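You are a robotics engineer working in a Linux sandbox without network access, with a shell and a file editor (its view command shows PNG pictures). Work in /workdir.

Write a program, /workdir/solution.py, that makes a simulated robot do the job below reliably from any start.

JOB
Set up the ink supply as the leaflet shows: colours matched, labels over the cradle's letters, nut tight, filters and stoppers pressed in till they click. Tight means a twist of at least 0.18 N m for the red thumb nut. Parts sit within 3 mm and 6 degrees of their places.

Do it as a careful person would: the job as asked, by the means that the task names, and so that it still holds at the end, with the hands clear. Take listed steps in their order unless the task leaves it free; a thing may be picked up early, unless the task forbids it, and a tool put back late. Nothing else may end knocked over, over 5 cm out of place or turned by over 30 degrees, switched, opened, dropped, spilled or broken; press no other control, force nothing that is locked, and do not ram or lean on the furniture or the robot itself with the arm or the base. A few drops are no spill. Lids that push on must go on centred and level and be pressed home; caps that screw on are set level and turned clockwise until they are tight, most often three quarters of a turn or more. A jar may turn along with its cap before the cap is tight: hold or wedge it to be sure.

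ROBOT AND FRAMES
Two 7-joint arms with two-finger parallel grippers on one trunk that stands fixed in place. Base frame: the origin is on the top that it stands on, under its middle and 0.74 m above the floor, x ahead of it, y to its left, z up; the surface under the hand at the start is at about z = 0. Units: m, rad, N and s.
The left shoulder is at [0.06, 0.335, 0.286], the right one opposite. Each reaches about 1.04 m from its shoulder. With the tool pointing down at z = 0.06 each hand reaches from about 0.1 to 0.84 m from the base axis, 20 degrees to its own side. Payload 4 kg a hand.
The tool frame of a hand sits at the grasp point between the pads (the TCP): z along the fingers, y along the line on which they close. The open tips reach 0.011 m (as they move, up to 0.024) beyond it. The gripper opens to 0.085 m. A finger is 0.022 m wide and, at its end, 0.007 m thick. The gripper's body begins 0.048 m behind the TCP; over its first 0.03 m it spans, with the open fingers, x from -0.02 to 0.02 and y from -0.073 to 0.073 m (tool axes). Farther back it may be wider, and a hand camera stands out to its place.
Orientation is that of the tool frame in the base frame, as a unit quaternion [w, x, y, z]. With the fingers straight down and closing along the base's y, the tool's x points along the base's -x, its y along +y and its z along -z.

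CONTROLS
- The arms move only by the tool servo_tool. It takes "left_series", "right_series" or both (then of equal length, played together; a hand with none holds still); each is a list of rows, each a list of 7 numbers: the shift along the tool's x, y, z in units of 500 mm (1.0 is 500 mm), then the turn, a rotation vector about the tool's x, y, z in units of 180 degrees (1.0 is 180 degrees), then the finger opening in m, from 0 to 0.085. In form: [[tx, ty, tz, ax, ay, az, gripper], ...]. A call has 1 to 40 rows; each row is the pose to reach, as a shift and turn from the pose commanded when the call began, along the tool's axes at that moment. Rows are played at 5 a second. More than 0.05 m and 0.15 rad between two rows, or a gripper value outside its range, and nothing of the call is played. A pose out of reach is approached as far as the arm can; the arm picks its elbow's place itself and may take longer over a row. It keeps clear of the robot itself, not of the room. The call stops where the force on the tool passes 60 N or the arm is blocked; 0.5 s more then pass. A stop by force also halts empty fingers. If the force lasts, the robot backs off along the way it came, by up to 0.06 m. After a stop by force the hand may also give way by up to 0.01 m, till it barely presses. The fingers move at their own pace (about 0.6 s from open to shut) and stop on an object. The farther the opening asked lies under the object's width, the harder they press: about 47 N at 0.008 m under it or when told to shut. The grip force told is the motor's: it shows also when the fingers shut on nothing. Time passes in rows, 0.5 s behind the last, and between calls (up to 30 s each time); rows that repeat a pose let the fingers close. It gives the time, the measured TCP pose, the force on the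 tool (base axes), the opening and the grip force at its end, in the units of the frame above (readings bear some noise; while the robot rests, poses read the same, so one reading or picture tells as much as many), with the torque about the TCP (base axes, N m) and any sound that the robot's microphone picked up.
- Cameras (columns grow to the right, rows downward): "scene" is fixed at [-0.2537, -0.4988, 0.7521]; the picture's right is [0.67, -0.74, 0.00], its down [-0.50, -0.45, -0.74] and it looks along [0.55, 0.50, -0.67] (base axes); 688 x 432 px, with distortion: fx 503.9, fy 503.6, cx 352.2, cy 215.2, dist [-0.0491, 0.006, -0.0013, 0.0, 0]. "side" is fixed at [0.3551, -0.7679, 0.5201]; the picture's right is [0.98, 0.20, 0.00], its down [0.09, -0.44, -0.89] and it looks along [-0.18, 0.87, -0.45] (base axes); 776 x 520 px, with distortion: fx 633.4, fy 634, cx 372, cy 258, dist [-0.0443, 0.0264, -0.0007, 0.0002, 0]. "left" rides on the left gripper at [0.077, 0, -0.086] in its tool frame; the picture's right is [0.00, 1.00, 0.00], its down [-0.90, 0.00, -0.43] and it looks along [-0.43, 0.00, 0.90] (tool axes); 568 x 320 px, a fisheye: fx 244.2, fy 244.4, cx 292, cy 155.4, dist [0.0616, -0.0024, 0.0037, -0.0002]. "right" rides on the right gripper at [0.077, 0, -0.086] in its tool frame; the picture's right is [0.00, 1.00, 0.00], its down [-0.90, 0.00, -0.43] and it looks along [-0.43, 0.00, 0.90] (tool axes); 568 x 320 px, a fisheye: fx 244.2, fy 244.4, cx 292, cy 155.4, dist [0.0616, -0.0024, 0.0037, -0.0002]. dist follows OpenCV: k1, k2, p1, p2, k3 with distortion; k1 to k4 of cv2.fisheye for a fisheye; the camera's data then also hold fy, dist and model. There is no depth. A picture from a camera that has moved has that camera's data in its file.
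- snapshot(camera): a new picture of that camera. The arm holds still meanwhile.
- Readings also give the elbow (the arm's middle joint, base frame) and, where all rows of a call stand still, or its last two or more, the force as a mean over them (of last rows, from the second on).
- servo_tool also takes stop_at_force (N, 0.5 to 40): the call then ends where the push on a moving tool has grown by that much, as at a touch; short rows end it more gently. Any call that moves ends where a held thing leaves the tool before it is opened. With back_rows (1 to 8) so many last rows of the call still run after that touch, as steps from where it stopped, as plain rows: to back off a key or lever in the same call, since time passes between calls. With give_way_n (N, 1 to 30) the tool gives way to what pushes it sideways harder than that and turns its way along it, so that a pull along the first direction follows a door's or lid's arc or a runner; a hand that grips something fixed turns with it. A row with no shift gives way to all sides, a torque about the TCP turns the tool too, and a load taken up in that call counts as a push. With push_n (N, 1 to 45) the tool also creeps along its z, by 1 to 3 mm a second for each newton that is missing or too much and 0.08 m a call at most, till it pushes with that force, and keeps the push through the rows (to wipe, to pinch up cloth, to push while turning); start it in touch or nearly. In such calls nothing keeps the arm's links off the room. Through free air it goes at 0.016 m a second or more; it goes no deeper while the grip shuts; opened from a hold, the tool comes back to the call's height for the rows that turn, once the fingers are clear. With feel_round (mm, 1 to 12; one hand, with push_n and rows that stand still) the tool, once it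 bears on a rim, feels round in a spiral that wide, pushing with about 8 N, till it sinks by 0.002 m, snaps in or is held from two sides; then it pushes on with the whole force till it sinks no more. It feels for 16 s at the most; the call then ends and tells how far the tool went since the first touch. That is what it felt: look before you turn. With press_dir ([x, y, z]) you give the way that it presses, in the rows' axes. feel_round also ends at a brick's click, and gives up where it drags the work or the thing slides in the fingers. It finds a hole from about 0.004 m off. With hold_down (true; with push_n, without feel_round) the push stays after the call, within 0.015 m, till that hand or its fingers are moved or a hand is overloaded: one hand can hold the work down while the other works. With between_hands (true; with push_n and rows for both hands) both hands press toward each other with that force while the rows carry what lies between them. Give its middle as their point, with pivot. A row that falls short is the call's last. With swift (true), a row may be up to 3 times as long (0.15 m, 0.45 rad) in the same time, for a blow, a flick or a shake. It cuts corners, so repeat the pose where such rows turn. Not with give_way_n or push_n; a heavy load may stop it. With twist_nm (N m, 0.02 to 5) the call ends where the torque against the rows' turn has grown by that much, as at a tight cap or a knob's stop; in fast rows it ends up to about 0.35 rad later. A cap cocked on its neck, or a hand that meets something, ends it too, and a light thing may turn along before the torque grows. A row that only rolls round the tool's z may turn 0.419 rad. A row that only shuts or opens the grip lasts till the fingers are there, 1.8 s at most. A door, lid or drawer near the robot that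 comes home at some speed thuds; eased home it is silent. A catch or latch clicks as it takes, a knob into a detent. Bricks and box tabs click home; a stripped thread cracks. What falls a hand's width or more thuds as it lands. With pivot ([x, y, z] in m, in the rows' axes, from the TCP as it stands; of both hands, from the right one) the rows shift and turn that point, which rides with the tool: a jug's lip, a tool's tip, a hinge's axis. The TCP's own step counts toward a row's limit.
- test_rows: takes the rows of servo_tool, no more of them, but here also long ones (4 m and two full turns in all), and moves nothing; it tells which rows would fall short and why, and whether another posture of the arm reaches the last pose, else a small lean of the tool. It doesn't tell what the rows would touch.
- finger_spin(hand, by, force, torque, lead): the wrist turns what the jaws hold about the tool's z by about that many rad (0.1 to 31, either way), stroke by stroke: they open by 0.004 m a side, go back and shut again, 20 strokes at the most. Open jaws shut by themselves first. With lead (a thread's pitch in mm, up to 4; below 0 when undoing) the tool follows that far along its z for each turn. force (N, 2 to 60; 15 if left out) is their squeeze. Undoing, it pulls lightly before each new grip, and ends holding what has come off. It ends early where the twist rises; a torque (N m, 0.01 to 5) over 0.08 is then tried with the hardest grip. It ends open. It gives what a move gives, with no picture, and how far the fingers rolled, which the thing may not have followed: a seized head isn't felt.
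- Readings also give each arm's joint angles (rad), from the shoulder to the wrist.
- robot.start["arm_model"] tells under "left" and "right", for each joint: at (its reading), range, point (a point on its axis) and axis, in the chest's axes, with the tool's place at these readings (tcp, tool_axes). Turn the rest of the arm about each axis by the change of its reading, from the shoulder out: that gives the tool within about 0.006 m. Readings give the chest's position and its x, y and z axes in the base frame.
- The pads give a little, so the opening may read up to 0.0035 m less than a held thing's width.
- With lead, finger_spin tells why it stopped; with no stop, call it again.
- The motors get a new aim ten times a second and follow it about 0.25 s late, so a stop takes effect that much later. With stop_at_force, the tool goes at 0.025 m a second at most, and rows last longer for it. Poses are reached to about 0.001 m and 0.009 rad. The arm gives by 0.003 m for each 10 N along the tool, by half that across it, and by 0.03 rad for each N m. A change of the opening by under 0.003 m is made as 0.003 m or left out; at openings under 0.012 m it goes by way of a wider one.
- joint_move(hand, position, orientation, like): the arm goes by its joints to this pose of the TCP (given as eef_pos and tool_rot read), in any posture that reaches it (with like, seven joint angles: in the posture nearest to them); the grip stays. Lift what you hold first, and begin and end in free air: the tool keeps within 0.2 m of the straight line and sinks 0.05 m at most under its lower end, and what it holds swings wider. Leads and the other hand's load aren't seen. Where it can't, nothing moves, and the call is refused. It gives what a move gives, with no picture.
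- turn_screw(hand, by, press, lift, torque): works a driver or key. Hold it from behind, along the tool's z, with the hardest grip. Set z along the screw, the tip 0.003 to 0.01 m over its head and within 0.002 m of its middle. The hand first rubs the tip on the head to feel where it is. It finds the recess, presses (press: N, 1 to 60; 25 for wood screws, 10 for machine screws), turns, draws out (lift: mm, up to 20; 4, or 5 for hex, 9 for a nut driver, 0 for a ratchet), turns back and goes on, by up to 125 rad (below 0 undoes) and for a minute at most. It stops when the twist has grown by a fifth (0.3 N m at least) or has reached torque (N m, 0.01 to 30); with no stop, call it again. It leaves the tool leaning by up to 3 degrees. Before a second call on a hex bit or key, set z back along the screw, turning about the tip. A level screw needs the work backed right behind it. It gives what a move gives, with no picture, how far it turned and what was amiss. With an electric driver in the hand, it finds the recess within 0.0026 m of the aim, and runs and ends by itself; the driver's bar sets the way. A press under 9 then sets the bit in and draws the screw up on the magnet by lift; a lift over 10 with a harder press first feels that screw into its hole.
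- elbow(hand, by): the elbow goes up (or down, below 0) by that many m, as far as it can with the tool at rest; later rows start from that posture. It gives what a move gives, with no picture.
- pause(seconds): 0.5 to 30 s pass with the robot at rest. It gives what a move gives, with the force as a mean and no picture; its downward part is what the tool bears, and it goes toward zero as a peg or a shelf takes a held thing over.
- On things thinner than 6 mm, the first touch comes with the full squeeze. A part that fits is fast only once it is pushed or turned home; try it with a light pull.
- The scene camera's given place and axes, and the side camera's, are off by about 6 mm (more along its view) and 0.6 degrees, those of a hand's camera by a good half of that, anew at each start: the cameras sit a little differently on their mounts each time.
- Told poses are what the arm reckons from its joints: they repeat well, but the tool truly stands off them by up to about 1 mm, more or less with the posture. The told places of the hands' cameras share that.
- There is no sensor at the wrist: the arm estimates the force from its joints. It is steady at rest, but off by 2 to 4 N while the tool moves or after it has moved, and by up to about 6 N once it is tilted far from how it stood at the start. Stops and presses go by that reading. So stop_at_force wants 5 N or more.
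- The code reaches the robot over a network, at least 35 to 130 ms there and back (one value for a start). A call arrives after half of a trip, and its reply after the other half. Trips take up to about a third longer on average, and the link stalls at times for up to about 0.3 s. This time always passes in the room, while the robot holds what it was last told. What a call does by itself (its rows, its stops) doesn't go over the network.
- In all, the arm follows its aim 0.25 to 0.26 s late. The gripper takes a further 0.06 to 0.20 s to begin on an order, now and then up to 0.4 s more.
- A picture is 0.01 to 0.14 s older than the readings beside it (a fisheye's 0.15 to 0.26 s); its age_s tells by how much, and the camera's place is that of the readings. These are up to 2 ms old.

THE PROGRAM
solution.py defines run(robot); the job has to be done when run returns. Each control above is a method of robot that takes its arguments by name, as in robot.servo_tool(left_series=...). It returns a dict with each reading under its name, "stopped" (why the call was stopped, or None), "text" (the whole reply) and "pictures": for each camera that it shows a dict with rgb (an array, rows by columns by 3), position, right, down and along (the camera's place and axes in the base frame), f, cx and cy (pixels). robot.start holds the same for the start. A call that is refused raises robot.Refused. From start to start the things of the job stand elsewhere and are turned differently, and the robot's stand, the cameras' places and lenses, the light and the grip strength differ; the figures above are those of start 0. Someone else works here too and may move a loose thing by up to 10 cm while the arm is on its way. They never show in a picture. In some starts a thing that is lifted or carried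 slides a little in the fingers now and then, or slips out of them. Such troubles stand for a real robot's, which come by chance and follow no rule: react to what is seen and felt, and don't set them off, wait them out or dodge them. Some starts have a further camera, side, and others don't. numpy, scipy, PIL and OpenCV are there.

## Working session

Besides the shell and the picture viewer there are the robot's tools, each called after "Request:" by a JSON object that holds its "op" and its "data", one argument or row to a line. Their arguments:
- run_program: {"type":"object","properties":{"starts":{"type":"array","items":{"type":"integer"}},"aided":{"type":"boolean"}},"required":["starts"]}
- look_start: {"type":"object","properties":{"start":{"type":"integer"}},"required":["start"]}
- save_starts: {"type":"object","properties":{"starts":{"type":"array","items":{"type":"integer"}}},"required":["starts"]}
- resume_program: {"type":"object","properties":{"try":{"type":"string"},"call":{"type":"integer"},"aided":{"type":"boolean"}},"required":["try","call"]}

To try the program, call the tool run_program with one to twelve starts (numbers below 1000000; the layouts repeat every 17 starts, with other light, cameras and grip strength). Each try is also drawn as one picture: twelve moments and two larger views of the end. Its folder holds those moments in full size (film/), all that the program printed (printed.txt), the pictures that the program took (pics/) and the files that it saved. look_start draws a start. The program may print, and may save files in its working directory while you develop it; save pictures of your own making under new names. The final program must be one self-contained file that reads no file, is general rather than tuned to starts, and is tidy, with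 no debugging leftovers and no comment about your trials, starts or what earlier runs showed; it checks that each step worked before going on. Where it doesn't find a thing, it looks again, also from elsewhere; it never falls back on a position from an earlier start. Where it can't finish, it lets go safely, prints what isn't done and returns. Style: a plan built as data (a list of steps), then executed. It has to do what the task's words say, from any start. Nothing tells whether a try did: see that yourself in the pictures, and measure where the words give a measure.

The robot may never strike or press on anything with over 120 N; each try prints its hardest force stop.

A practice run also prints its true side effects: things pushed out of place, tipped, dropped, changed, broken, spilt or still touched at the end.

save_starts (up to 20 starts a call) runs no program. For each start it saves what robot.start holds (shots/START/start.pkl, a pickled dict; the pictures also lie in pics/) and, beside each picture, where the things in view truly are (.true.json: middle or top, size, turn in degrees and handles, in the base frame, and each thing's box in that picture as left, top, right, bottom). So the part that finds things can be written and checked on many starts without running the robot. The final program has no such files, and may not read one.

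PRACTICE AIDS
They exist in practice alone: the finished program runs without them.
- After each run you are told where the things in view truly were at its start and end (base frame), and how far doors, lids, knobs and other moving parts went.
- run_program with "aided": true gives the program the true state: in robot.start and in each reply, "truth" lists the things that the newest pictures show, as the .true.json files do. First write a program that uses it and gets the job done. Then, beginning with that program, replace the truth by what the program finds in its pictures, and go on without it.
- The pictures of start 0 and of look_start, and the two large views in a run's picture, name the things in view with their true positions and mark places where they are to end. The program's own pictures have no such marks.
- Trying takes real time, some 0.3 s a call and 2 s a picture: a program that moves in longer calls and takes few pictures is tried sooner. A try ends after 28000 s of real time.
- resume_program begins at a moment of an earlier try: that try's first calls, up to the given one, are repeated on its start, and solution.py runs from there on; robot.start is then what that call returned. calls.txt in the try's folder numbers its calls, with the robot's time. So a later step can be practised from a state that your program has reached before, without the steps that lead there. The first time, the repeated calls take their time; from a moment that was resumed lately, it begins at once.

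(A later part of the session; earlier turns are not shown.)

```bash
cd /workdir && cat src/h_finder.py
```

```text
# ---------------------------------------------------------------- finding things

SEEN = 0.22     # the least score of a fit that counts
LOW = 0.058     # what is spotted higher than this lies on top of something
LOOSE, FLAT = freedom(4, 8), freedom((4, 4, 0.2), (0.1, 0.1, 8))
NUDGES = np.array(list(itertools.product((-1, 0, 1), repeat=3)))
ANY_WAY = [(0, 0), (180, 0), (30, 15), (-30, 15), (90, 10), (-90, 10)]
# Distance and (heading, pitch) choices of the pictures that tell how a camera sits on its mount.
LENS_VIEWS = [(0.33, ANY_WAY), (0.2, [(0, 15), (-25, 25)]), (0.2, [(90, 25), (-90, 25), (60, 30), (-60, 30)]),
              (0.2, [(180, 15), (150, 10), (-150, 10)])]
LENS_VIEWS_AFAR = [(0.2, [(heading + aside, pitch) for pitch in (35, 48) for aside in (0, 12, -12)])
                   for heading in (-90, -50, -130, 90, 50, 130)]
# Rounds of searching: the camera's height, and the spots that it looks at, from the board's middle.
ROUNDS = [(0.3, [(0.01, 0.33), (-0.04, 0.17), (0.03, 0), (0.03, -0.17), (0.01, -0.34), (-0.11, -0.33), (-0.11, -0.16)]),
          (0.29, [(x, s * y) for x, s in ((0.1, 1), (-0.12, -1)) for y in (-0.4, -0.2, 0, 0.15, 0.3)]),
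          (0.38, [(x, s * y) for x, s in ((-0.25, 1), (0, -1), (0.18, 1)) for y in (-0.6, -0.3, 0, 0.3, 0.5)])]


class Finder:
    """Keeps the bench up to date from pictures."""

    def __init__(self, pilot, bench):
        self.pilot, self.bench = pilot, bench
        self.surveyed = False
        self.cradle_moved = False
        self.mirages = []       # places where a part seemed to be and was not

    def survey(self):
        """Find the board and the cradle, learn how the cameras sit, and find the parts; later only a moved cradle."""
        bench, pilot = self.bench, self.pilot
        if self.cradle_moved:
            self.find_cradle(self.sweep(*ROUNDS[0]))
            self.note_cradle(self.fit_cradle(bench.cradle, self.view_cradle()))
            self.cradle_moved = False
        if self.surveyed:
            return
        pilot.crew = list(pilot.arms)
        self.find_board()
        views = self.sweep(*ROUNDS[0])
        bench.board = (find_board(views) or Fit(bench.board, 0, 0)).pose
        self.find_cradle(views)
        for arm in (pilot.active, pilot.other(pilot.active)):
            views += self.tune_lens(arm, [view for view in views if view.lens is arm.lens])
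        self.read_letters(views)
        self.search(bench.parts, [view for view in views if any(view.lens is arm.lens for arm in pilot.crew)])
        self.surveyed = True

    def find_board(self):
        views = []
        for x, y in ((0.33, 0.15), (0.33, -0.3), (0.4, -0.05), (0.3, -0.6), (0.3, 0.5)):
            views += self.pilot.gaze(np.array([x, y, 0]), 0.52, ANY_WAY)
            fit = find_board(views) if len(views) > 1 else None
            if fit:
                self.bench.board = fit.pose
                return
        raise Trouble("the kit board is not to be seen")

    def sweep(self, height, spots):
        return [view for x, y in spots for view in self.pilot.gaze(self.bench.board.p + (x, y, 0), height, ANY_WAY)]

    def tune_lens(self, arm, earlier):
        """Calibrate this arm's camera on the cradle; an arm that cannot get there is left out of the work."""
        bench, middle = self.bench, self.bench.cradle((0, 0, 0.04))
        views = []
        for distance, ways in LENS_VIEWS + LENS_VIEWS_AFAR:
            views += self.pilot.gaze(middle, distance, ways, [arm]) if len(views) < 4 else []
        if len(views) < 3:
            self.pilot.crew = [other for other in self.pilot.crew if other is not arm]
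            return []
        things = [(CRADLE, bench.cradle, bench.screens(cradle=False)), (BOARD, bench.board, bench.screens())]
        bench.cradle, bench.board = (upright((*pose.p[:2], z), pose.yaw)
                                     for pose, z in zip(calibrate(arm.lens, views + earlier, things), (BOARD_TOP, 0)))
        return views

    def fit_cradle(self, guess, views):
        """The fit of the cradle from this guess, with the fitted parts taken along as screens."""
        shift = guess @ (self.bench.cradle or guess).inv()
        screens = sum((part.kind.shape.solids.placed(shift @ part.pose) for part in self.bench.parts if part.fitted), TRUNK)
        nearest = sorted(views, key=lambda view: view.pixel_size(guess.p))[:4]
        return refine(CRADLE, guess, nearest, freedom((8, 8, 0.3), (0.03, 0.03, 5)), screens, (6, 4, 3, 2, 2))

    def note_cradle(self, fit):
        """Follow the small shifts of the cradle, by a fit that is well borne out."""
        if fit.support > 0.4 and fit.count > 100:
            self.bench.move_cradle(fit.pose)

    def find_cradle(self, views):
        """Find the cradle by its slots or by a tank in it; its letters face the way they did, if that is known."""
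        bench = self.bench
        guesses = cradle_guesses(views, bench.board)
        if bench.cradle:
            guesses = [bench.cradle] + [g if g.R[:, 0] @ bench.cradle.R[:, 0] > 0 else g @ HALF_TURN for g in guesses]
        for tank in [part for part in bench.parts if part.fitted and part.kind is TANK and part.colour != "black"][:2]:
            for point, yaw in itertools.product(self.candidates(tank, views, [0.09], TRUNK)[:1], np.arange(-42, 43, 6)):
                guesses.append(upright((*point[:2], tank.pose.p[2]), bench.cradle.yaw + yaw * DEG) @ tank.seat.inv())
        best = max((self.fit_cradle(guess, views) for guess in guesses), key=lambda fit: fit.support)
        if best.support < 0.15:
            raise Trouble("the cradle is not to be seen")
        bench.move_cradle(best.pose)

    def read_letters(self, views):
        """Settle which long side of the cradle bears the coloured letters."""
        cradle, views = self.bench.cradle, list(views)
        for side in (90, -90, 60, -120, None):
            votes = letter_votes(cradle, views) - letter_votes(cradle @ HALF_TURN, views)
            if abs(votes) > 0.6:
                self.bench.cradle = cradle if votes > 0 else cradle @ HALF_TURN
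                return
            if side:
                ways = [(cradle.yaw / DEG + side + aside, pitch) for aside in (0, 30, -30) for pitch in (35, 22)]
                views += self.pilot.gaze(cradle((0, 0, 0.03)), 0.33, ways)
        raise Trouble("the cradle's letters are not to be seen")

    def search(self, wanted, views=None):
        """Look over the table, farther afield each round, till the wanted parts are found; check the rest as well."""
        bench, seen = self.bench, []
        for number, (height, spots) in enumerate(ROUNDS):
            seen += views if views and not number else self.sweep(height, spots)
            seen += [] if views or number else self.view_cradle()
            self.find_cradle(seen)
            for part in bench.parts:
                if part.pose and not part.fitted and 0 < self.confirm(part, seen, part.pose).support < 0.6 * SEEN:
                    part.pose = None
            self.spot_all(seen, wide=number > 0)
            if all(part.pose for part in wanted):
                return

    def spot_all(self, views, wide):
        """Big before small and coloured before black, since what is known no longer misleads; then once more."""
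        for parts in ([part for part in self.bench.parts if part.kind in kinds] for kinds in ((TANK,), (BAR, NUT), PLUGS)):
            for again, part in itertools.product((False, True), sorted(parts, key=lambda part: part.colour == "black")):
                if part.pose is None and all(arm.load is not part for arm in self.pilot.arms):
                    self.spot(part, views, wide, again)

    def spot(self, part, views, wide, thorough):
        """Take the best fit among the likely places; `thorough` first adds nearer pictures of the likeliest."""
        bench = self.bench
        known = bench.screens(part).grown(3 * MM) + (Solids() if wide else bench.room().grown(-0.01))
        heights = (0.025, 0.055, 0.085) if part.kind is TANK else (0.008, 0.017, 0.026, 0.06, 0.112, 0.124)
        points = self.candidates(part, views, heights, known)[:2 if thorough else 10 if wide else 6]
        for point, heading in itertools.product(points, (0, 120, -120)) if thorough else []:
            views += self.pilot.gaze(point, 0.25, [(heading + aside, 18) for aside in (0, 30, -30)])
        merit, seat = SEEN, [bench.place_of(part).p] if part.offered else []
        for point in seat + points:
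            fit = self.recognise(part, views, point, thorough)
            doubts = sum(other is part.kind and np.linalg.norm(place - fit.pose.p) < 0.015 for other, place in self.mirages)
            if fit.support * 0.7 ** doubts > merit:
                part.pose, merit = fit.pose, fit.support * 0.7 ** doubts
            if merit > 0.42:
                break

    def candidates(self, part, views, heights, known):
        """Points, likeliest first, at which the views agree on a patch of the part's colour outside what is known."""
        kind, board, cell = part.kind, self.bench.board.p, 0.003
        xs, ys = board[0] + np.arange(-0.45, 0.3, cell), board[1] + np.arange(-0.7, 0.6, cell)
        astray = np.hypot(np.maximum(np.abs(xs - board[0]) - 0.14, 0)[:, None], np.maximum(np.abs(ys - board[1]) - 0.31, 0))
        spread, found, room = (0.011 if kind in (TANK, BAR) else 0.004) / cell, [], self.bench.room().grown(-0.01)
        for z in heights:
            veils, votes, voices = known[known.tops > z] + self.bench.lookalikes(part), 0, 1.0
            for view in views:
                image, valid = view.plan_view(view.likeness(part.colour, kind.size), z, xs, ys, view.shadow(veils))
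                x, y, height = view.camera.p
                nearness = np.minimum(0.12 / ((xs[:, None] - x) ** 2 + (ys - y) ** 2 + (height - z) ** 2), 2)
                votes, voices = votes + image * valid * nearness, voices + valid * nearness
            patch, surroundings = (cv2.GaussianBlur((votes / voices) ** 2, (0, 0), k * spread) for k in (1, 3))
            merit = (patch - 0.7 * surroundings) / (1 + 4 * surroundings)
            for i, j in np.argwhere((merit == cv2.dilate(merit, np.ones((7, 7)))) & (merit > 0.012)):
                point = np.array([xs[i], ys[j], z])
                gap = known.distance([point])[0]
                if gap > -3 * MM and (z < LOW or part.fitted or gap < 0.4 * kind.size + 0.01):
                    found.append((merit[i, j] / (1 + astray[i, j] / 0.2 + 2 * (room.distance([point])[0] < 0)), point))
        points = []
        for _, point in sorted(found, key=lambda item: -item[0]):
            if all(np.linalg.norm(point - other) > kind.slack + 0.01 for other in points):
                points.append(point)
        return points

    def evidence(self, part, views, point):
        """The nearest views that show the point, each with its image of what speaks for the part and against it."""
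        screens, around = self.bench.screens(part), point + 0.4 * part.kind.slack * np.array([X, -X, Y, -Y, Z, 0 * Z])
        views, evidence = [view for view in views if view.sees(around, screens).sum() >= 3], []
        for view in sorted(views, key=lambda view: view.pixel_size(point))[:5]:
            image = view.likeness(part.colour, part.kind.size) - 0.4
            silent = in_front(view, screens, point) | (view.shadow(self.bench.lookalikes(part)) & (image > 0))
            evidence.append((view, image * ~silent))
        return evidence

    def scored(self, part, evidence, guess, stiffness):
        """The fit from this guess, scored by its edges and its colour together."""
        shape, views, screens = part.kind.shape, [view for view, _ in evidence], self.bench.screens(part)
        fit = refine(shape, guess, views, stiffness, screens, (8, 6, 4, 3, 2, 2) if part.kind is TANK else (4, 3, 2.5, 2, 2))
        share = coverage(shape, fit.pose, evidence) if screens.distance([fit.pose.p])[0] > -4 * MM else 0
        return Fit(fit.pose, 1e-3 + fit.support * np.sqrt(max(share, 0)), fit.count)

    def confirm(self, part, views, guess):
        """The fit from a pose at which the part has been seen; its score is zero if no view shows the place."""
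        evidence = self.evidence(part, views, guess.p)
        return self.scored(part, evidence, guess, freedom((2, 2, 0.3), (0.5, 0.5, 3))) if evidence else Fit(guess, 0.0, 0)

    def rested(self, part, pose):
        """The pose laid exactly on the surface under it, or None if it is far from standing or lying flat there."""
        kind, axis = part.kind, np.argmax(np.abs(pose.R[2]))
        up = pose.R[:, axis] * np.sign(pose.R[2, axis])
        if kind.round and lies(pose):
            up = unit(Z - pose.R[:, 2] * pose.R[2, 2])
        R = swing(up, Z) @ pose.R
        heights = self.bench.levels(part, pose.p) + kind.height(R)
        z = heights[np.abs(heights - pose.p[2]).argmin()]
        return Pose(R, (*pose.p[:2], z)) if angle(up, Z) < 28 * DEG and abs(z - pose.p[2]) < 6 * MM else None

    def polished(self, part, evidence, guess):
        """The fit from this guess, or the one flat on the surface if that does about as well."""
        fit = self.scored(part, evidence, guess, LOOSE)
        flat = self.rested(part, fit.pose)
        flat = flat and self.scored(part, evidence, flat, FLAT)
        return flat if flat and flat.support > 0.85 * fit.support else fit

    def recognise(self, part, views, point, thorough=False):
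        """The best fit of the part near the point, however it lies; if it is weak, `thorough` tries harder."""
        kind, evidence = part.kind, self.evidence(part, views, point)
        if len(evidence) < 2:
            return Fit(upright(point), 0.0, 0)
        floors = self.bench.levels(part, point)
        if kind in PLUGS and floors.max() > 2 * BOARD_TOP:      # its spigot may be in a hole
            floors = np.r_[floors, floors.max() - kind.depth]
        guesses = silhouettes(kind.shape, kind.attitudes, point, kind.slack, floors, evidence)
        flat = list(filter(None, (self.rested(part, guess) for guess in guesses if np.abs(guess.R[2]).max() > 0.99)))
        known = list(filter(None, (part.pose, part.offered and self.bench.place_of(part))))
        fits = [self.scored(part, evidence, guess, LOOSE) for guess in guesses[:6] + known]
        fits += [self.scored(part, evidence, guess, FLAT) for guess in flat[:3]]
        if thorough and max(fit.support for fit in fits) < 0.5:
            fits += [self.scored(part, evidence, guess.shifted(0.1 * kind.size * way), FLAT)
                     for guess in flat[:8] for way in (0 * X, X, -X, Y, -Y)]
            for step in (16 * DEG, 11 * DEG, 6 * DEG):
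                nearby = np.array([turn(step * way) @ guess.R for guess in guesses[:4] for way in NUDGES])
                guesses = silhouettes(kind.shape, nearby, point, kind.slack, floors, evidence)
                fits += [self.scored(part, evidence, guess, LOOSE) for guess in guesses[:3]]
        best = max(fits, key=lambda fit: fit.support).pose
        guesses = [best] + [pose @ twin for pose in (best, self.rested(part, best)) if pose for twin in kind.twins]
        return max((self.polished(part, evidence, guess) for guess in guesses),
                   key=lambda fit: fit.support + (0.1 * self.label_votes(part, fit.pose, views) if kind is TANK else 0))

    def label_votes(self, tank, pose, views):
        return label_votes(pose, views, self.bench.screens(tank))

    def close_views(self, part):
        """Pictures of the part from close by; of a tank, such that a narrow side shows."""
        def wish(sights):
            return 4 * max(0.35 - np.abs(sights @ part.pose.R[:, 1]).max(), 0) * (part.kind is TANK)

        return self.pilot.watch(part.middle, (0.15, 0.19, 0.25) if part.kind.round else (0.2, 0.24, 0.3), part, wish)

    def locate(self, part):
        """Find out exactly how a loose part lies, searching for it if it is not where it was."""
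        for _ in range(4):
            if part.pose is None:
                self.search([part])
            if part.pose is None:
                break
            views = self.close_views(part)
            if np.linalg.norm(part.pose.p - self.bench.cradle.p) < 0.16:
                self.note_cradle(self.fit_cradle(self.bench.cradle, views))
            fit = self.recognise(part, views, part.middle, thorough=True)
            if fit.support > SEEN:
                moved = np.linalg.norm(fit.pose.p - part.pose.p) > 0.008
                part.pose = fit.pose
                if not moved:
                    return views + (self.tell_ends(part) if part.kind is FILTER else [])
            else:
                self.mirages.append((part.kind, part.pose.p))
                part.pose = None
        raise Trouble(f"the {part.name} is not to be found")

    def tell_ends(self, part):
        """Settle which end of a lying filter is the longer, chamfered one, from very close and side on."""
        axis, views, votes = part.pose.R[:, 2], [], 0.0
        heading, screens = np.arctan2(axis[1], axis[0]) / DEG, self.bench.screens(part)
        for distance, side in itertools.product((0.065, 0.085, 0.11), (90, -90)) if lies(part.pose) else []:
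            ways = [(heading + side + aside, pitch) for pitch in (35, 22, 5) for aside in (0, 20, -20)]
            for view in self.pilot.gaze(part.pose.p, distance, ways, aside=0.42, screens=screens):
                here, turned = (refine(part.kind.shape, part.pose @ twin, [view], freedom((2, 2, 0.5), (1, 1, 4)), screens,
                                       (7, 4, 3, 2, 2)) for twin in (Pose(), OVERTURN))
                views, votes = views + [view], votes + here.support - turned.support
            if len(views) >= 3 or len(views) and abs(votes) > 0.09:
                break
        if votes < 0:
            part.pose = part.pose @ OVERTURN
        return views

    def view_cradle(self):
        """Pictures of the cradle from its two long sides and from above."""
        cradle, views = self.bench.cradle, []
        for side, pitches in ((90, (40, 25)), (-90, (40, 25)), (0, (0, 12))):
            ways = [(cradle.yaw / DEG + side + aside, pitch) for aside in (0, 30, -30, 60, -60) for pitch in pitches]
            views += self.pilot.gaze(cradle((0, 0, 0.085)), 0.21, ways if side else ANY_WAY)
        return views

    def inspect(self, parts):
        """Look the fitted parts over, the doubtful ones from close by; returns those that are not in their seats."""
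        bench, views = self.bench, self.view_cradle()
        self.note_cradle(self.fit_cradle(bench.cradle, views))
        for part in parts:
            backward = part.kind is TANK and self.label_votes(part, part.pose, views) < 0
            if backward or self.confirm(part, views, part.pose).support < SEEN:
                part.fitted = False
                self.locate(part)
                if bench.sits(part, 3 * MM):
                    part.pose, part.fitted = bench.place_of(part), True
        return [part for part in parts if not part.fitted]

    def in_hand(self, arm, view):
        """See how the load really sits between the pads; it may have slid or turned there."""
        kind, tool, screens, fits = arm.load.kind, view.tool, self.bench.screens(), []
        stiffness, down = freedom((0.8, 0.4, 0.8), (0.5, 3, 0.5), tool.R), unit(-tool.R[2] * [1, 0, 1])
        slides = sorted(np.arange(-3 * MM, kind.size / 3, 3 * MM), key=abs)
        for tilt, aside, slide in itertools.product((0, 9, -9), (0, 3 * MM, -3 * MM), slides):
            start = Pose(turn(Y * tilt * DEG), slide * down + aside * np.cross(Y, down)) @ arm.hold
            anchor = start if slide > 7 * MM else arm.grasp.tool.inv()
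            fit = refine(kind.shape, tool @ anchor, [view], stiffness, screens, (4, 3, 2, 2), tool @ start)
            fits.append((fit.support * (1 - 0.65 * np.hypot(aside, slide) / kind.size - 0.005 * abs(tilt)), fit, anchor))
            if fits[-1][0] > 0.7:
                break
        _, fit, anchor = max(fits, key=lambda item: item[0])
        arm.hold, arm.grasp = tool.inv() @ fit.pose, replace(arm.grasp, tool=anchor.inv())
        return fit

    def base_in(self, view, arm):
        """The pose, as this view shows it, of the cradle or tank that the arm's load goes into."""
        bench, part = self.bench, arm.load
        load = part.kind.shape.solids.grown(1.5 * MM).placed(arm.load_pose)
        base = cradle = refine_round(3.5 * MM, 1, CRADLE, bench.cradle, [view], freedom((2, 2, 0.7), (0.15, 0.15, 1)),
                                     bench.screens(cradle=False) + load, (7, 5, 3.5, 2.5, 2, 2))
        if part.base:
            guess = cradle.pose @ part.base.seat
            base = refine_round(2 * MM, 1, TANK.shape, guess, [view], freedom((0.8, 0.8, 0.4), (0.2, 0.2, 0.7)),
                                bench.screens(part.base) + load, (4, 3, 2, 2))
            base = base if base.support > 0.33 else replace(cradle, pose=guess)
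        if base.support < 0.33 and cradle.count > 60:
            self.cradle_moved = True
            raise Trouble(f"the seat of the {part.name} is not where it was")
        self.note_cradle(cradle)
        return base.pose
```

```bash
cd /workdir && cat src/i_fitter.py
```

```text
# ---------------------------------------------------------------- handling the parts

HOVER = 0.04        # the hand takes its last look from this far over a grip
SQUEEZE = 0.008     # the fingers are sent this far under a part's width
TOUCH = 7           # newtons that count as a touch
HARDEST = 48        # newtons beyond which a plug is not pressed further
TIGHT = 0.35        # the twist, in N m, to which the nut is driven
PATIENCE = 9        # how often the work on one part may go wrong


class Fitter:
    """Does the steps of the leaflet.  Each of them checks its own work and may be tried again."""

    def __init__(self, robot):
        self.bench = Bench()
        self.pilot = Pilot(robot, self.bench)
        self.finder = Finder(self.pilot, self.bench)
        self.setbacks = Counter()

    def carry_out(self, step):
        """Fit the step's parts, putting off those that give trouble, and look them over; whether all went well."""
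        parts = [part for part in self.bench.parts if part.kind in step.kinds]
        while True:
            todo = [self.pilot.carrier.load] if self.pilot.carrier else [part for part in parts if not part.fitted]
            part = min(todo, key=self.setbacks.__getitem__, default=None)
            if self.setbacks[part] > PATIENCE:
                return False
            try:
                self.finder.survey()
                if part:
                    step.action(self, part)
                    part.pose, part.fitted = self.bench.place_of(part), True
                elif missed := self.finder.inspect(parts):
                    self.setbacks.update(missed)
                else:
                    return True
            except Trouble as trouble:
                print(f"{step.text}: {trouble}")
                self.setbacks[part] += 1
                self.recover()

    def recover(self):
        """Take stock of what the working hand holds, and lift it clear of whatever it was at."""
        arm = self.pilot.active
        with suppress(Trouble):
            arm.grip(arm.opening, rest=3)
            if arm.load and arm.width - arm.opening < 2.5 * MM:
                arm.load = None
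            elif arm.load and not arm.holds:
                arm.grasp = replace(arm.grasp, width=arm.width, final=False)
            arm.glide(raised(arm.pose, arm.body(arm.opening)), stride=0.01)

    def stand_down(self):
        """Put down what is still held, and take both hands away from the work."""
        for _ in range(2):
            with suppress(Trouble):
                if arm := self.pilot.carrier:
                    self.put_down(Planner(self.pilot, self.bench, arm.load).plan(afresh=True))
        with suppress(Trouble):
            if arm := self.pilot.carrier:
                arm.shift(-Z * arm.pose.p[2], stride=0.008, stop_at_force=TOUCH)
                self.let_go(arm)
        for arm in self.pilot.arms:
            with suppress(Trouble):
                self.pilot.park(arm)

    # ------------------------------------------------------------ the three ways of fitting a part

    def set_down(self, part):
        """A tank into its slot, the bar over the post, or a plug loosely into its port."""
        self.set_in(part)
        if self.pilot.carrier:
            self.let_go(self.pilot.carrier)

    def screw_on(self, nut):
        """The nut onto the post, and round till it is tight on the bar."""
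        short = self.set_in(nut)
        if not self.pilot.carrier:
            self.take(nut, Planner(self.pilot, self.bench, nut).in_place(standing_grips(NUT)[0]))
        arm = self.pilot.carrier
        home = arm.pose.p - short * Z
        try:
            for _ in range(6):
                reply = arm.spin(31, TIGHT)
                short -= reply["fingers rolled"] / (2 * np.pi) * PITCH
                if tight := "torque" in (reply["stopped"] or ""):
                    break
                arm.glide(Pose(arm.pose.R, home + max(short, 0) * Z), rest=2)
            cocked = tight and short > 3.5 * MM
            if cocked:
                arm.spin(-4, 2 * TIGHT)
        finally:
            self.let_go(arm)
        if cocked or not tight:
            raise Trouble("the nut did not run down tight on the bar")

    def plug_in(self, plug):
        """A filter or a stopper into its port, and pressed till it clicks."""
        clicks = self.pilot.link.clicks
        self.set_down(plug)
        if self.pilot.link.clicks == clicks and not self.prod(plug):
            raise Trouble(f"the {plug.name} did not click")

    # ------------------------------------------------------------ fetching

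    def set_in(self, part):
        """Bring the part into its seat, unless it is there, and keep hold of it; how far short of home it then is."""
        doubtful = self.setbacks[part] % 3 == 2
        for _ in range(5):
            if not self.pilot.carrier:
                self.finder.locate(part)
            seated = not self.pilot.carrier and self.bench.sits(part, part.kind.proud)
            if seated and not doubtful:
                return part.pose.p[2] - self.bench.place_of(part).p[2]
            move = Planner(self.pilot, self.bench, part).plan(doubtful and bool(seated or self.pilot.carrier))
            if not self.pilot.carrier:
                self.take(part, move)
                self.lift(move.arm, seated)
            if move.final:
                return self.insert(move)
            self.put_down(move)
            doubtful = False
        raise Trouble(f"the {part.name} cannot be taken in a way that lets it be fitted")

    def take(self, part, move):
        """Shut the fingers on the part, after a last look that it is still there."""
        arm, grip = move.arm, move.grip
        tool = move.start @ grip.tool
        self.pilot.travel(arm, tool.shifted(HOVER * Z), grip.opening, tool)
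        fit = self.finder.confirm(part, [arm.look()], move.start)
        with self.pilot.noting_snag(arm, tool):
            if 0 < fit.support < 0.5 * SEEN:
                raise Trouble(f"the {part.name} is no longer where it was")
            tool = tool.shifted(fit.pose.p - move.start.p)
            arm.glide(tool.shifted(0.022 * Z))
            arm.glide(tool, stride=0.003, stop_at_force=TOUCH)
            if arm.pose.gap(tool)[0] > 3 * MM:
                raise Trouble(f"the fingers met something on their way to the {part.name}")
            arm.grip(grip.width - grip.give - SQUEEZE, rest=3)
            arm.load, arm.hold = part, grip.tool.inv().shifted(arm.pose.inv()(tool.p) * [1, 0, 1])
            arm.grasp = replace(grip, tool=arm.hold.inv())
            if not arm.holds:
                self.let_go(arm)
                raise Trouble(f"the fingers did not close rightly on the {part.name}")
        part.pose = None

    def lift(self, arm, gently):
        """Raise the load off what it rests on; out of its own seat only `gently`, since it may be fast there."""
        start = arm.pose
        stopped = arm.shift(HOVER * Z, stride=0.004, stop_at_force=8 if gently else 25)["stopped"]
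        self.check_hold(arm)
        if stopped:
            arm.glide(start, stride=0.003, stop_at_force=TOUCH)
            part = self.let_go(arm)
            part.fitted = bool(gently)
            raise Trouble(f"the {part.name} holds fast")

    @staticmethod
    def check_hold(arm):
        if not arm.holds:
            raise Trouble(f"the {arm.load.name} is not in the fingers")

    @staticmethod
    def let_go(arm):
        """Open the fingers and draw them up off the load, which stays where it is."""
        part, arm.load.pose, arm.load = arm.load, arm.load_pose, None
        arm.grip(arm.grasp.opening, rest=2)
        arm.shift(HOVER * Z, stride=0.01)
        return part

    def put_down(self, move):
        arm = move.arm
        tool = move.goal @ arm.hold.inv()
        self.pilot.travel(arm, tool.shifted(HOVER * Z), None, tool)
        self.check_hold(arm)
        arm.glide(tool.shifted(-1 * MM * Z), stride=0.003, stop_at_force=TOUCH)
        self.check_hold(arm)
        self.let_go(arm)

    # ------------------------------------------------------------ aiming, lowering and pressing

    def insert(self, move):
        """Lower the load into its seat, feeling for the way in if it lands on the rim; how far short it stays."""
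        arm, part = move.arm, move.arm.load
        seat = self.bench.base_of(part).inv() @ move.goal
        goal = self.offer(move, seat)
        with self.pilot.noting_snag(arm, goal @ arm.hold.inv()):
            if self.lower(arm, goal) > part.kind.proud:
                arm.glide(arm.pose, rest=4, push_n=9, feel_round=3, press_dir=(-arm.pose.R[2]).tolist())
                self.lower(arm, goal)
                goal = self.sight(arm, seat)
            short = arm.load_pose.p[2] - goal.p[2]
            if short > part.kind.proud or self.miss(arm, goal) > 3.5 * MM:
                raise Trouble(f"the {part.name} caught on its way in")
        return short

    def offer(self, move, seat):
        """Hold the load just over its seat; returns where it has to go as the hand's camera sees it."""
        arm, part, tool = move.arm, move.arm.load, move.goal @ move.arm.hold.inv()
        gap = max(POST_TOP * MM + BOARD_TOP - (move.goal.p[2] + part.kind.foot + part.kind.depth), 0) + 0.012
        self.pilot.travel(arm, tool.shifted(Z * (part.kind.depth + gap)), None, tool)
        part.offered = True
        goal = self.sight(arm, seat)
        if self.miss(arm, goal) > 2 * MM:
            self.hover(arm, goal, gap)
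        for _ in range(3):
            self.hover(arm, goal, 4 * MM)
            goal = self.sight(arm, seat)
            if self.miss(arm, goal) < 1.5 * MM:
                break
        for gap in (3, 2, 1.5, 2, 1.5):
            self.hover(arm, goal, gap * MM)
            if gap < 3 and self.miss(arm, goal) < 0.4 * MM:
                break
        return goal

    def sight(self, arm, seat):
        """Where the load has to go, by one picture that shows both it and its seat."""
        self.check_hold(arm)
        view = arm.look()
        self.finder.in_hand(arm, view)
        goal = self.finder.base_in(view, arm) @ seat
        if arm.load.kind.round:
            goal = Pose(swing(arm.load_pose.R[:, 2], goal.R[:, 2]) @ arm.load_pose.R, goal.p)
        return goal

    @staticmethod
    def miss(arm, goal):
        """How far the load's foot is from the line down to its goal."""
        foot = arm.load.kind.foot * Z
        return np.linalg.norm((arm.load_pose(foot) - goal(foot))[:2])

    @staticmethod
    def hover(arm, goal, gap):
        """Bring the load over its goal, with its foot `gap` short of the first touch."""
        over = goal.shifted(Z * (arm.load.kind.depth + gap))
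        descent = {"stride": 0.005, "stop_at_force": TOUCH} if arm.load_pose.p[2] > over.p[2] + 0.005 else {}
        if stopped := arm.glide(over @ arm.hold.inv(), rest=3, **descent)["stopped"]:
            raise Trouble(f"the {arm.load.name} did not get over its seat ({stopped})")

    def lower(self, arm, goal):
        """Lower the load till it touches; how far short of the goal it then is."""
        short = arm.load_pose.p[2] - goal.p[2]
        reply = arm.shift(-Z * (short + 9 * MM), stride=0.001 if short < 0.02 else 0.002, stop_at_force=TOUCH)
        self.check_hold(arm)
        short = arm.load_pose.p[2] - goal.p[2]
        if not reply["stopped"] or short < -4 * MM:
            raise Trouble(f"the {arm.load.name} met no seat")
        return short

    def prod(self, plug):
        """Press on a plug that stands in its port with the tips of the shut fingers; whether it clicked."""
        top, clicks = shape_body(plug.kind.shape).points[:, 2].max(), self.pilot.link.clicks
        grip = grips_at((top + 5 * MM) * Z, -Z, Y, 0.0, 0.0, False, 0.0)[0]
        move = Planner(self.pilot, self.bench, plug).in_place(grip)
        arm, tool = move.arm, move.start @ grip.tool
        self.pilot.travel(arm, tool.shifted(0.015 * Z), 0.0, tool)
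        home = self.bench.place_of(plug).p[2] + top + tip_reach(0)
        arm.shift(Z * (home - 9 * MM - arm.pose.p[2]), stride=0.001, stop_at_force=TOUCH)
        if -3.5 * MM < arm.pose.p[2] - home < plug.kind.proud:
            self.press(arm, clicks)
        arm.shift(HOVER * Z, stride=0.01)
        return arm.link.clicks > clicks

    @staticmethod
    def press(arm, clicks):
        """Push harder and harder till there is one more click, giving way sideways; at the hardest, rock a little."""
        aim, bias, rocks = arm.pose.p, arm.force * [1, 1, 0], spins(3) * 3
        while arm.link.clicks == clicks and rocks and np.linalg.norm(aim - arm.pose.p) < 0.05:
            step = -Z if arm.force[2] < HARDEST else rocks.pop()(X)
            step = 2.5 * MM * step + 0.25 * MM * (arm.force - bias) * [1, 1, 0]
            if arm.shift(step, rest=2)["stopped"]:
                return
            aim = aim + step
        arm.shift(arm.pose.p - aim, stride=0.004)


# ---------------------------------------------------------------- the plan

@dataclass
class Step:
    text: str
    kinds: tuple            # the parts that have to be in their places after it
    action: Callable        # fits one of them


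PLAN = [
    Step("stand the tanks in their slots, labels over the letters", (TANK,), Fitter.set_down),
    Step("lay the clamp bar over the post", (BAR,), Fitter.set_down),
    Step("tighten the thumb nut", (NUT,), Fitter.screw_on),
    Step("press the air filters into the narrow ports", (FILTER,), Fitter.plug_in),
    Step("press each stopper into the wide port of its colour", (FILTER, STOPPER), Fitter.plug_in),
]


def run(robot):
    fitter = Fitter(robot)
    undone = list(itertools.dropwhile(fitter.carry_out, PLAN))
    fitter.stand_down()
    for step in undone:
        print(f"Not done: {step.text}.")
    missing = [part.name for part in fitter.bench.parts if not part.fitted]
    print(f"Not in place: {', '.join(missing)}." if missing else "All parts of the ink supply are fitted.")
```

```bash
cd /workdir && cat dev/build.py dev/trace.py dev/expbase.py dev/full.py dev/dbg.py dev/res.py dev/rv.py dev/sub.py; ls runs | tail -20; ls dev
```

```text
import sys,glob
src=''.join(open(f).read() for f in sorted(glob.glob('/workdir/src/*.py')))
for t in sys.argv[1:]: src+='\n\n'+open(f'/workdir/dev/{t}.py').read()
open('/workdir/solution.py','w').write(src); compile(src,'solution.py','exec'); print(len(src.splitlines()),'lines')
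# ---- development tracing
import pickle, time, sys, traceback, builtins
np.set_printoptions(precision=2, suppress=True, linewidth=200)
_log = open('log.txt', 'w'); _T = {'n': 0, 'pics': [], 'truth': {}, 'clock': 0, 't0': time.time()}
def log(*a):
    _log.write('[%d %.0f] ' % (_T['n'], _T['clock']) + ' '.join(str(x) for x in a) + '\n'); _log.flush()
def fmt(P): return '%s z%s' % (P.p * 1000, P.R[:, 2]) + ' yaw %.1f' % (P.yaw / DEG)
def dfmt(P): return '%s mm %s deg' % (P.p * 1000, rotvec(P.R) / DEG)
class Spy:
    def __init__(s, robot): s.r = robot; s.start = robot.start; s.Refused = robot.Refused; s.last = robot.start
    def __getattr__(s, name):
        def f(**k):
            try: r = getattr(s.r, name)(**k)
            except s.r.Refused as e:
                log('  REFUSED', name, e, {a: np.array(b) for a, b in k.items() if a in ('position','orientation','like')}); _T['refused']=k; raise
            _T['n'] += 1
            if name == 'snapshot':
                c = k['camera']; p = dict(r['pictures'][c]); p.update(cam=c, n=_T['n'], truth=r.get('truth'), opening=s.last.get(c + '_gripper_width'),
                    tool=(s.last.get(c + '_eef_pos'), s.last.get(c + '_tool_rot')))
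                _T['pics'].append(p); log('  snap', c, '#%d' % (len(_T['pics']) - 1))
            elif name != 'test_rows':
                h = k.get('hand') or ('left' if 'left_series' in k else 'right'); s.last = r; _T['clock'] = r['clock']
                o = {a: b for a, b in k.items() if a not in ('left_series', 'right_series', 'position', 'orientation', 'like', 'hand')}
                extra = {a: (b[:90].replace('the force on the tool changed by as much as was asked','FORCE') if a == 'stopped' else b) for a, b in r.items() if not a.startswith(('left', 'right', 'chest', 'clock', 'text', 'pictures', 'truth', 'stopped ')) and b is not None}
                tail = [l for l in r['text'].split('\n') if l.strip() and not l.startswith(('left', 'right', 'chest', 'clock', 'stopped', 'heard'))]
                log('  ', name[:5], h[0], o or '', 'p', np.array(r[h + '_eef_pos']) * 1000, 'F', np.array(r[h + '_ft_force']).round(0), 'w %.1f' % (r[h + '_gripper_width'] * 1000),
                    ('q %s' % np.array(r[h + '_joint angles'])) if name == 'joint_move' or _T.get('q') else '', extra or '', tail or '')
            return r
        return f
def save_log():
    pickle.dump(_T['pics'], open('log.pkl', 'wb')); log('real time %.0f' % (time.time() - _T['t0']))
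def dump(F,name):
    b,pil=F.bench,F.pilot; d=lambda P:None if P is None else (P.R,P.p)
    pickle.dump(dict(n=_T['n'],board=d(b.board),cradle=d(b.cradle),parts=[(d(p.pose),p.fitted) for p in b.parts],
        arms=[(a.lens.error,a.lens.gains,a.opening,b.parts.index(a.load) if a.load else None,d(a.hold),a.grasp and (d(a.grasp.tool),a.grasp.width,a.grasp.cost,a.grasp.final,a.grasp.margin,a.grasp.give)) for a in pil.arms],
        crew=[pil.arms.index(a) for a in pil.crew],active=pil.arms.index(pil.active),start=_T['start']),open('s_%s.pkl'%name,'wb')); log('DUMPED',name,'call',_T['n'])
def restore(robot,path):
    s=pickle.load(open(path,'rb')); u=lambda x:None if x is None else Pose(*x); _T['start']=s['start']
    robot.start={**s['start'],**robot.start}; robot.last=robot.start
    F=Fitter(robot); b,pil=F.bench,F.pilot; b.board,b.cradle=u(s['board']),u(s['cradle'])
    for p,(P,f) in zip(b.parts,s['parts']): p.pose,p.fitted=u(P),f
    for a,(e,g,o,l,h,G) in zip(pil.arms,s['arms']):
        a.lens.error,a.lens.gains,a.opening,a.load,a.hold=e,g,o,None if l is None else b.parts[l],u(h); a.grasp=G and Grip(u(G[0]),*G[1:])
    pil.active=pil.arms[s['active']]; pil.crew=[pil.arms[k] for k in s['crew']]; _T['n']=s['n']; F.finder.surveyed=True
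    return F
def truths(name):
    T=_T['pics'][-1]['truth'] if _T['pics'] else None
    if not T: return []
    T=T if isinstance(T,list) else T['things']
    return [t for t in T if name in t['name']]
def tname(part):
    return {TANK:part.colour+' ink',BAR:'clamp bar',NUT:'nut',FILTER:'filter',STOPPER:part.colour+' stopper'}[part.kind]
def terr(part,pose):
    T=truths(tname(part))
    if not T or pose is None: return ''
    pts=shape_body(part.kind.shape).points; m=pose((pts.max(0)+pts.min(0))/2)
    t=min(T,key=lambda t:np.linalg.norm(t['centre']-m)); return 'ERR %s tilt %s/%.0f'%(((m-t['centre'])*1000).round(1),t['tilt'],angle(pose.R[:,2],Z)/DEG)
def wrap(cls,name,after,before=None):
    f=getattr(cls,name); static=isinstance(cls.__dict__[name],staticmethod)
    def g(*a,**k):
        x=before(*a,**k) if before else None
        t=time.time(); r=f(*a,**k); _T['dt']=time.time()-t
        after(r,x,*a,**k); return r
    setattr(cls,name,staticmethod(g) if static else g)
wrap(Finder,'tune_lens',lambda r,x,s,arm,e:log('lens',arm.hand,len(r),arm.lens.error[:3]*1000,arm.lens.error[3:]/DEG,'cradle',fmt(s.bench.cradle)))
wrap(Finder,'read_letters',lambda r,x,s,v:log('letters: cradle',fmt(s.bench.cradle),[(t['centre'],t['yaw']) for t in truths('cradle')]))
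wrap(Finder,'search',lambda r,x,s,w,v=None:log('search %.0fs:'%_T['dt'],[(p.name[:9],None if p.pose is None else (p.pose.p*1000).round().astype(int).tolist()) for p in s.bench.parts if not p.fitted]))
wrap(Finder,'locate',lambda r,x,s,p:log('located',p.name,fmt(p.pose),terr(p,p.pose)))
wrap(Finder,'confirm',lambda r,x,s,p,v,g:(len(v)==1 or _T.get('insp')) and log('confirm',p.name,'%.2f n %d'%(r.support,r.count),'moved',(r.pose.p-g.p)*1000,rotvec(r.pose.R@g.R.T)/DEG,terr(p,r.pose)))
wrap(Finder,'in_hand',lambda r,x,s,arm,v:log('in_hand %.2f n %d'%(r.support,r.count),'moved',(arm.hold.p-x.p)*1000,rotvec(arm.hold.R@x.R.T)/DEG,terr(arm.load,r.pose)),lambda s,arm,v:arm.hold)
wrap(Finder,'base_in',lambda r,x,s,v,arm:log('base_in',['%.2f/%d'%(f.support,f.count) for f in _T['fits'][-1-(arm.load.base is not None):]],'moved',(r.p-x.p)*1000,rotvec(r.R@x.R.T)/DEG,'load rel',dfmt((r@arm.load.seat).inv()@arm.load_pose)),lambda s,v,arm:s.bench.base_of(arm.load))
wrap(Planner,"plan",lambda r,x,s,*a,**k:log("plan %.0fs"%_T["dt"],s.part.name,r.arm.hand,"cost %.1f final %d lean %.0f"%(r.cost,r.final,angle(r.grip.tool.R[:,2],-Z)/DEG),"w %.1f+%.0f"%(r.grip.width*1000,r.grip.margin*1000),"goal",fmt(r.goal)))
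wrap(Fitter,'lower',lambda r,x,*a:log('lower: short %.1f'%(r*1000)))
_real_run=run
def run(robot):
    _T['start']={k:v for k,v in robot.start.items() if k!='pictures'}
    try: _run(Spy(robot))
    except Exception: log(traceback.format_exc())
    save_log()
def _after_action(r,x,s,part): log('FITTED',part.name,terr(part,s.bench.place_of(part))); _T['dump']=part
for _st in PLAN:
    def _mk(f):
        def g(s,part):
            f(s,part); log('FITTED',part.name); part.pose,part.fitted=s.bench.place_of(part),True; dump(s,'p%d'%s.bench.parts.index(part))
        return g
    _st.action=_mk(_st.action)
wrap(Fitter,'recover',lambda r,x,s:dump(s,'r%d'%_T['n']))
wrap(Fitter,'press',lambda r,x,arm,c:log('press:',arm.link.clicks-c))
wrap(Finder,'survey',lambda r,x,s:x or dump(_T['F'],'survey'),lambda s:s.surveyed)
wrap(Finder,'inspect',lambda r,x,s,p:(log('inspect: missed',[q.name for q in r]),_T.update(insp=0)),lambda s,p:_T.update(insp=1))
wrap(Finder,'fit_cradle',lambda r,x,s,g,v:_T.get('insp') and log('fit_cradle %.2f'%r.support,(r.pose.p-g.p)*1000))
wrap(Finder,'label_votes',lambda r,x,s,t,p,v:_T.get('insp') and log('label %.1f'%r))
_init=Fitter.__init__
def _init2(s,robot): _init(s,robot); _T['F']=s
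Fitter.__init__=_init2
def print(*a): log('TROUBLE' if ': the' in a[0] or ': no' in a[0] or 'refused' in a[0] else 'SAYS',a[0].split(': ',1)[-1] if not a[0].startswith('Not') else a[0]); builtins.print(*a)
_refine=refine
def refine(shape,*a,**k):
    f=_refine(shape,*a,**k); _T['fits']=_T.get('fits',[])[-3:]+[f]; return f
class Cut(Exception): pass
def _cut(r,x,s,w,v=None):
    _T['searches']=_T.get('searches',0)+(_T['dt']>0)
    _T['lost']=_T.get('lost',0)+any(p.pose is None for p in w)
    if _T['lost']>=2 or _T['searches']>9 or _T['clock']>3600: raise Cut('too many searches')
wrap(Finder,'search',_cut)
def _cut2(r,x,s):
    if _T['clock']>4500 or sum(s.setbacks.values())>16: raise Cut('too long')
wrap(Fitter,'recover',_cut2)
def _run(robot): _real_run(robot)
_route0=Pilot._route
def _route1(self,arm,target,onward,hand,obstacles):
    try: return _route0(self,arm,target,onward,hand,obstacles)
    except Trouble:
        log('ROUTE from',fmt(arm.pose),arm.joints,'to',fmt(target),'gaps',obstacles.gap(hand.placed(arm.pose)),obstacles.gap(hand.placed(target)),self.bench.obstacles(arm.load).gap(hand.placed(target)))
        q,s=arm.chain.postures(onward); log(len(q),q[np.argsort(s)[:3]],np.sort(s)[:3])
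        for k in np.argsort(s)[:2]:
            J=arm.chain.place(q[k])[0]; log('forearm',obstacles.solids.distance(np.linspace(J[3],J[5],5)),arm.chain.follow(q[k],onward,raised(target,hand)))
        raise
Pilot._route=_route1
def resumed(path,before=None):
    def go(robot):
        F=restore(robot,path)
        if before: before(F)
        undone=list(itertools.dropwhile(F.carry_out,[s for s in PLAN if any(not p.fitted for p in F.bench.parts if p.kind in s.kinds)])); F.stand_down(); log('UNDONE',[s.text for s in undone])
    return go
exec(open('/workdir/dev/load.py').read())
def state(path):
    s=pickle.load(open(path,'rb')); u=lambda x:None if x is None else Pose(*x)
    b=Bench(); b.board,b.cradle=u(s['board']),u(s['cradle'])
    for p,(P,f) in zip(b.parts,s['parts']): p.pose,p.fitted=u(P),f
    lens={}
    for h,a in zip(HANDS,s['arms']): lens[h]=Lens(); lens[h].error,lens[h].gains=a[0],a[1]
    return b,lens,s
def views(run,lens):
    V={}
    for p in pickle.load(open(f'/workdir/runs/{run}/log.pkl','rb')):
        v=View(p,lens[p['cam']],min(p['opening'],OPEN)); v.hand=p['cam']; v.n=p['n']; T=p['truth']; v.truth=T if isinstance(T,list) or T is None else T['things']; V[p['n']]=v
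    return V
def true(v,name): return [t for t in v.truth if name in t['name']]
def save(im,name): cv2.imwrite('/workdir/tmp/'+name+'.png',im[...,::-1])
import json,re,os
_views=views
def views(run,lens,upto=10**9):
    """from log.pkl, or else from the pics folder"""
    if os.path.exists(f'/workdir/runs/{run}/log.pkl'): return _views(run,lens)
    files=[f for f in sorted(glob.glob(f'/workdir/runs/{run}/pics/*.json'),key=lambda f:int(os.path.basename(f).split('_')[0])) if not os.path.basename(f).startswith('000') and 'true' not in f]
    V={}; w={'l':85.,'r':85.}; k=0
    for l in open(f'/workdir/runs/{run}/log.txt'):
        m=re.match(r'\[(\d+) \d+\] +(servo|joint|finge) ([lr]).* w ([0-9.]+)',l)
        if m: w[m[3]]=float(m[4])
        m=re.match(r'\[(\d+) \d+\] +snap (\w+)',l)
        if m and int(m[1])<=upto and k<len(files):
            assert m[2] in files[k],(l,files[k]); p=json.load(open(files[k])); p['rgb']=cv2.imread(files[k][:-4]+'png')[...,::-1]; k+=1
            v=View(p,lens[m[2]],min(w[m[2][0]]/1000,OPEN)); v.hand=m[2]; v.n=int(m[1]); v.truth=None; V[v.n]=v
    return V
def truth0(layout):
    out=[]
    for l in open('/workdir/truth_all.txt').read().split('-- ')[1:][layout].split('\n')[1:]:
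        w=l.split()
        if w and 'box' not in l: out.append(dict(name=' '.join(w[:-5]),centre=np.array(w[-5:-2],float),yaw=float(w[-2]),tilt=float(w[-1])))
    return out
def sub(p,*pairs):
    p=('/workdir/src/' if '/' not in p else '/workdir/')+p; s=open(p).read()
    for a,b in zip(pairs[::2],pairs[1::2]):
        assert s.count(a)==1,(p,a,s.count(a)); s=s.replace(a,b)
    open(p,'w').write(s)
028_start34
028_start35
028_start36
028_start38
028_start39
028_start40
028_start41
028_start42
028_start43
028_start44
029_start55
029_start56
029_start61
029_start62
029_start63
029_start64
029_start65
029_start66
029_start67
fake
base0.py
build.py
cam.py
ctx.sh
dbg.py
ds.py
exp1.py
exp10.py
exp11.py
exp2.py
exp3.py
exp4.py
exp5.py
exp6.py
exp7.py
exp8.py
exp9.py
expbase.py
fake.py
full.py
lg.sh
lg2.sh
load.py
m1.py
m2.py
m3.py
m4.py
m5.py
m6.py
m7.py
measure.py
mont.py
res.py
rv.py
sub.py
t1.py
t10.py
t11.py
t12.py
t13.py
t14.py
t15.py
t16.py
t17.py
t18.py
t19.py
t2.py
t20.py
t21.py
t22.py
t23.py
t24.py
t25.py
t26.py
t27.py
t28.py
t29.py
t3.py
t30.py
t31.py
t32.py
t4.py
t40.py
t41.py
t42.py
t43.py
t44.py
t45.py
t46.py
t47.py
t48.py
t49.py
t5.py
t50.py
t51.py
t52.py
t53.py
t6.py
t7.py
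t8.py
t9.py
trace.py
```

```bash
cd /workdir && cat dev/load.py dev/lg2.sh; ls runs/029_start55 runs/029_start62; bash dev/lg2.sh 029_start55 168 176 200; bash dev/lg2.sh 029_start55 322 328 200;  bash dev/lg2.sh 029_start62 268 275 200
```

```text
import sys,pickle,glob,time; sys.path.insert(0,'/workdir')
for _f in sorted(glob.glob('/workdir/src/*.py')): exec(compile(open(_f).read(),_f,'exec'))
from dev.mont import mont
np.set_printoptions(precision=3,suppress=True,linewidth=170)
def draw(view,items,scale=2,r=None,screens=None,at=None):
    im=cv2.resize(view.rgb,None,fx=scale,fy=scale,interpolation=cv2.INTER_CUBIC)
    for shape,pose in items:
        pts,n,o,s=find_edges(view,shape,pose,screens,2)
        for q,oo,ss in zip(view.project(pts),o,s):
            cv2.circle(im,tuple(np.round((q+.5)*scale-.5).astype(int)),1 if scale>2 else 0,(0,255,0) if ss>0.1 and abs(oo)<0.8 else (255,0,0),-1)
    if r:
        c=(view.project(items[0][1].p if at is None else at)+.5)*scale
        im=cv2.getRectSubPix(im,(int(2*r*scale),int(2*r*scale)),(float(np.clip(c[0],0,im.shape[1]-1)),float(np.clip(c[1],0,im.shape[0]-1))))
    return im[::-1,::-1].copy()
#!/bin/bash
# lg2.sh RUN from to [width]
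grep -v -E "^\[[0-9 ]+\]  +(snap|joint_? [lr]  p .*\] *$)|DUMPED" /workdir/runs/$1/log.txt | awk -F'[][ ]' -v a=$2 -v b=$3 '$2>=a && $2<=b' | sed -E "s/\{'stopped': 'stopped in row ([0-9]+) \((left|right) hand\): /{row \1 /; s/'stop_at_force'/saf/; s/; the [^}]*\}/}/; s/'press_dir': \[[^]]*\]//; s/ +/ /g" | grep -v -E "${5:-servo [lr] p .* F \[[^]]*\] w [0-9.]+ *$}" | cut -c1-${4:-200}
runs/029_start55:
log.txt
pics
printed.txt
s_p0.pkl
s_p1.pkl
s_p2.pkl
s_p3.pkl
s_p4.pkl
s_p5.pkl
s_p6.pkl
s_p8.pkl
s_r175.pkl
s_r328.pkl
s_survey.pkl
solution.py

runs/029_start62:
log.txt
pics
printed.txt
s_p0.pkl
s_p1.pkl
s_p2.pkl
s_p3.pkl
s_p4.pkl
s_p5.pkl
s_p7.pkl
s_p8.pkl
s_p9.pkl
s_r275.pkl
s_survey.pkl
solution.py
[169 432] located magenta tank [254.22 290.04 51.68] z[-0. -0. 1.] yaw 167.9 ERR [-0.8 1. 0.7] tilt 0/0
[169 432] plan 0s magenta tank right cost 0.9 final 1 lean 0 w 48.0+12 goal [241.21 42.68 63. ] z[0. 0. 1.] yaw 140.9
[173 439] confirm magenta tank 0.00 n 214 moved [ 0.17 -0.57 -0.54] [-0.28 0.35 -0.95] ERR [-0.6 0.5 0.1] tilt 0/0
[173 439] TROUBLE the magenta tank is no longer where it was
[324 899] located filter of the cyan tank [ 234.41 -183.81 24.19] z[0. 0. 1.] yaw 0.0 ERR [-0.6 0.2 -0.2] tilt 0/0
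[324 899] plan 1s filter of the cyan tank left cost 0.4 final 1 lean 0 w 16.0+12 goal [261.23 4.78 122. ] z[0. 0. 1.] yaw -129.4
[326 902] confirm filter of the cyan tank 0.00 n 124 moved [ 0.01 -0.03 -0.15] [ 0.19 0.12 -0. ] ERR [-0.6 0.2 -0.4] tilt 0/0
[326 902] TROUBLE the filter of the cyan tank is no longer where it was
[271 819] located filter of the black tank [ 368.24 -277.71 17.39] z[-0.69 -0.73 -0. ] yaw -23.8 ERR [-1.5 -0.4 0.4] tilt 91/90
[271 819] plan 4s filter of the black tank left cost 6.3 final 0 lean 77 w 18.9+12 goal [405.44 9.73 17. ] z[0.81 0.59 0. ] yaw -144.0
[273 826] confirm filter of the black tank 0.00 n 128 moved [0.87 0.04 0.09] [ 0.48 -0.46 -0.2 ] ERR [-0.6 -0.4 0.5] tilt 91/91
[273 826] TROUBLE the filter of the black tank is no longer where it was
```

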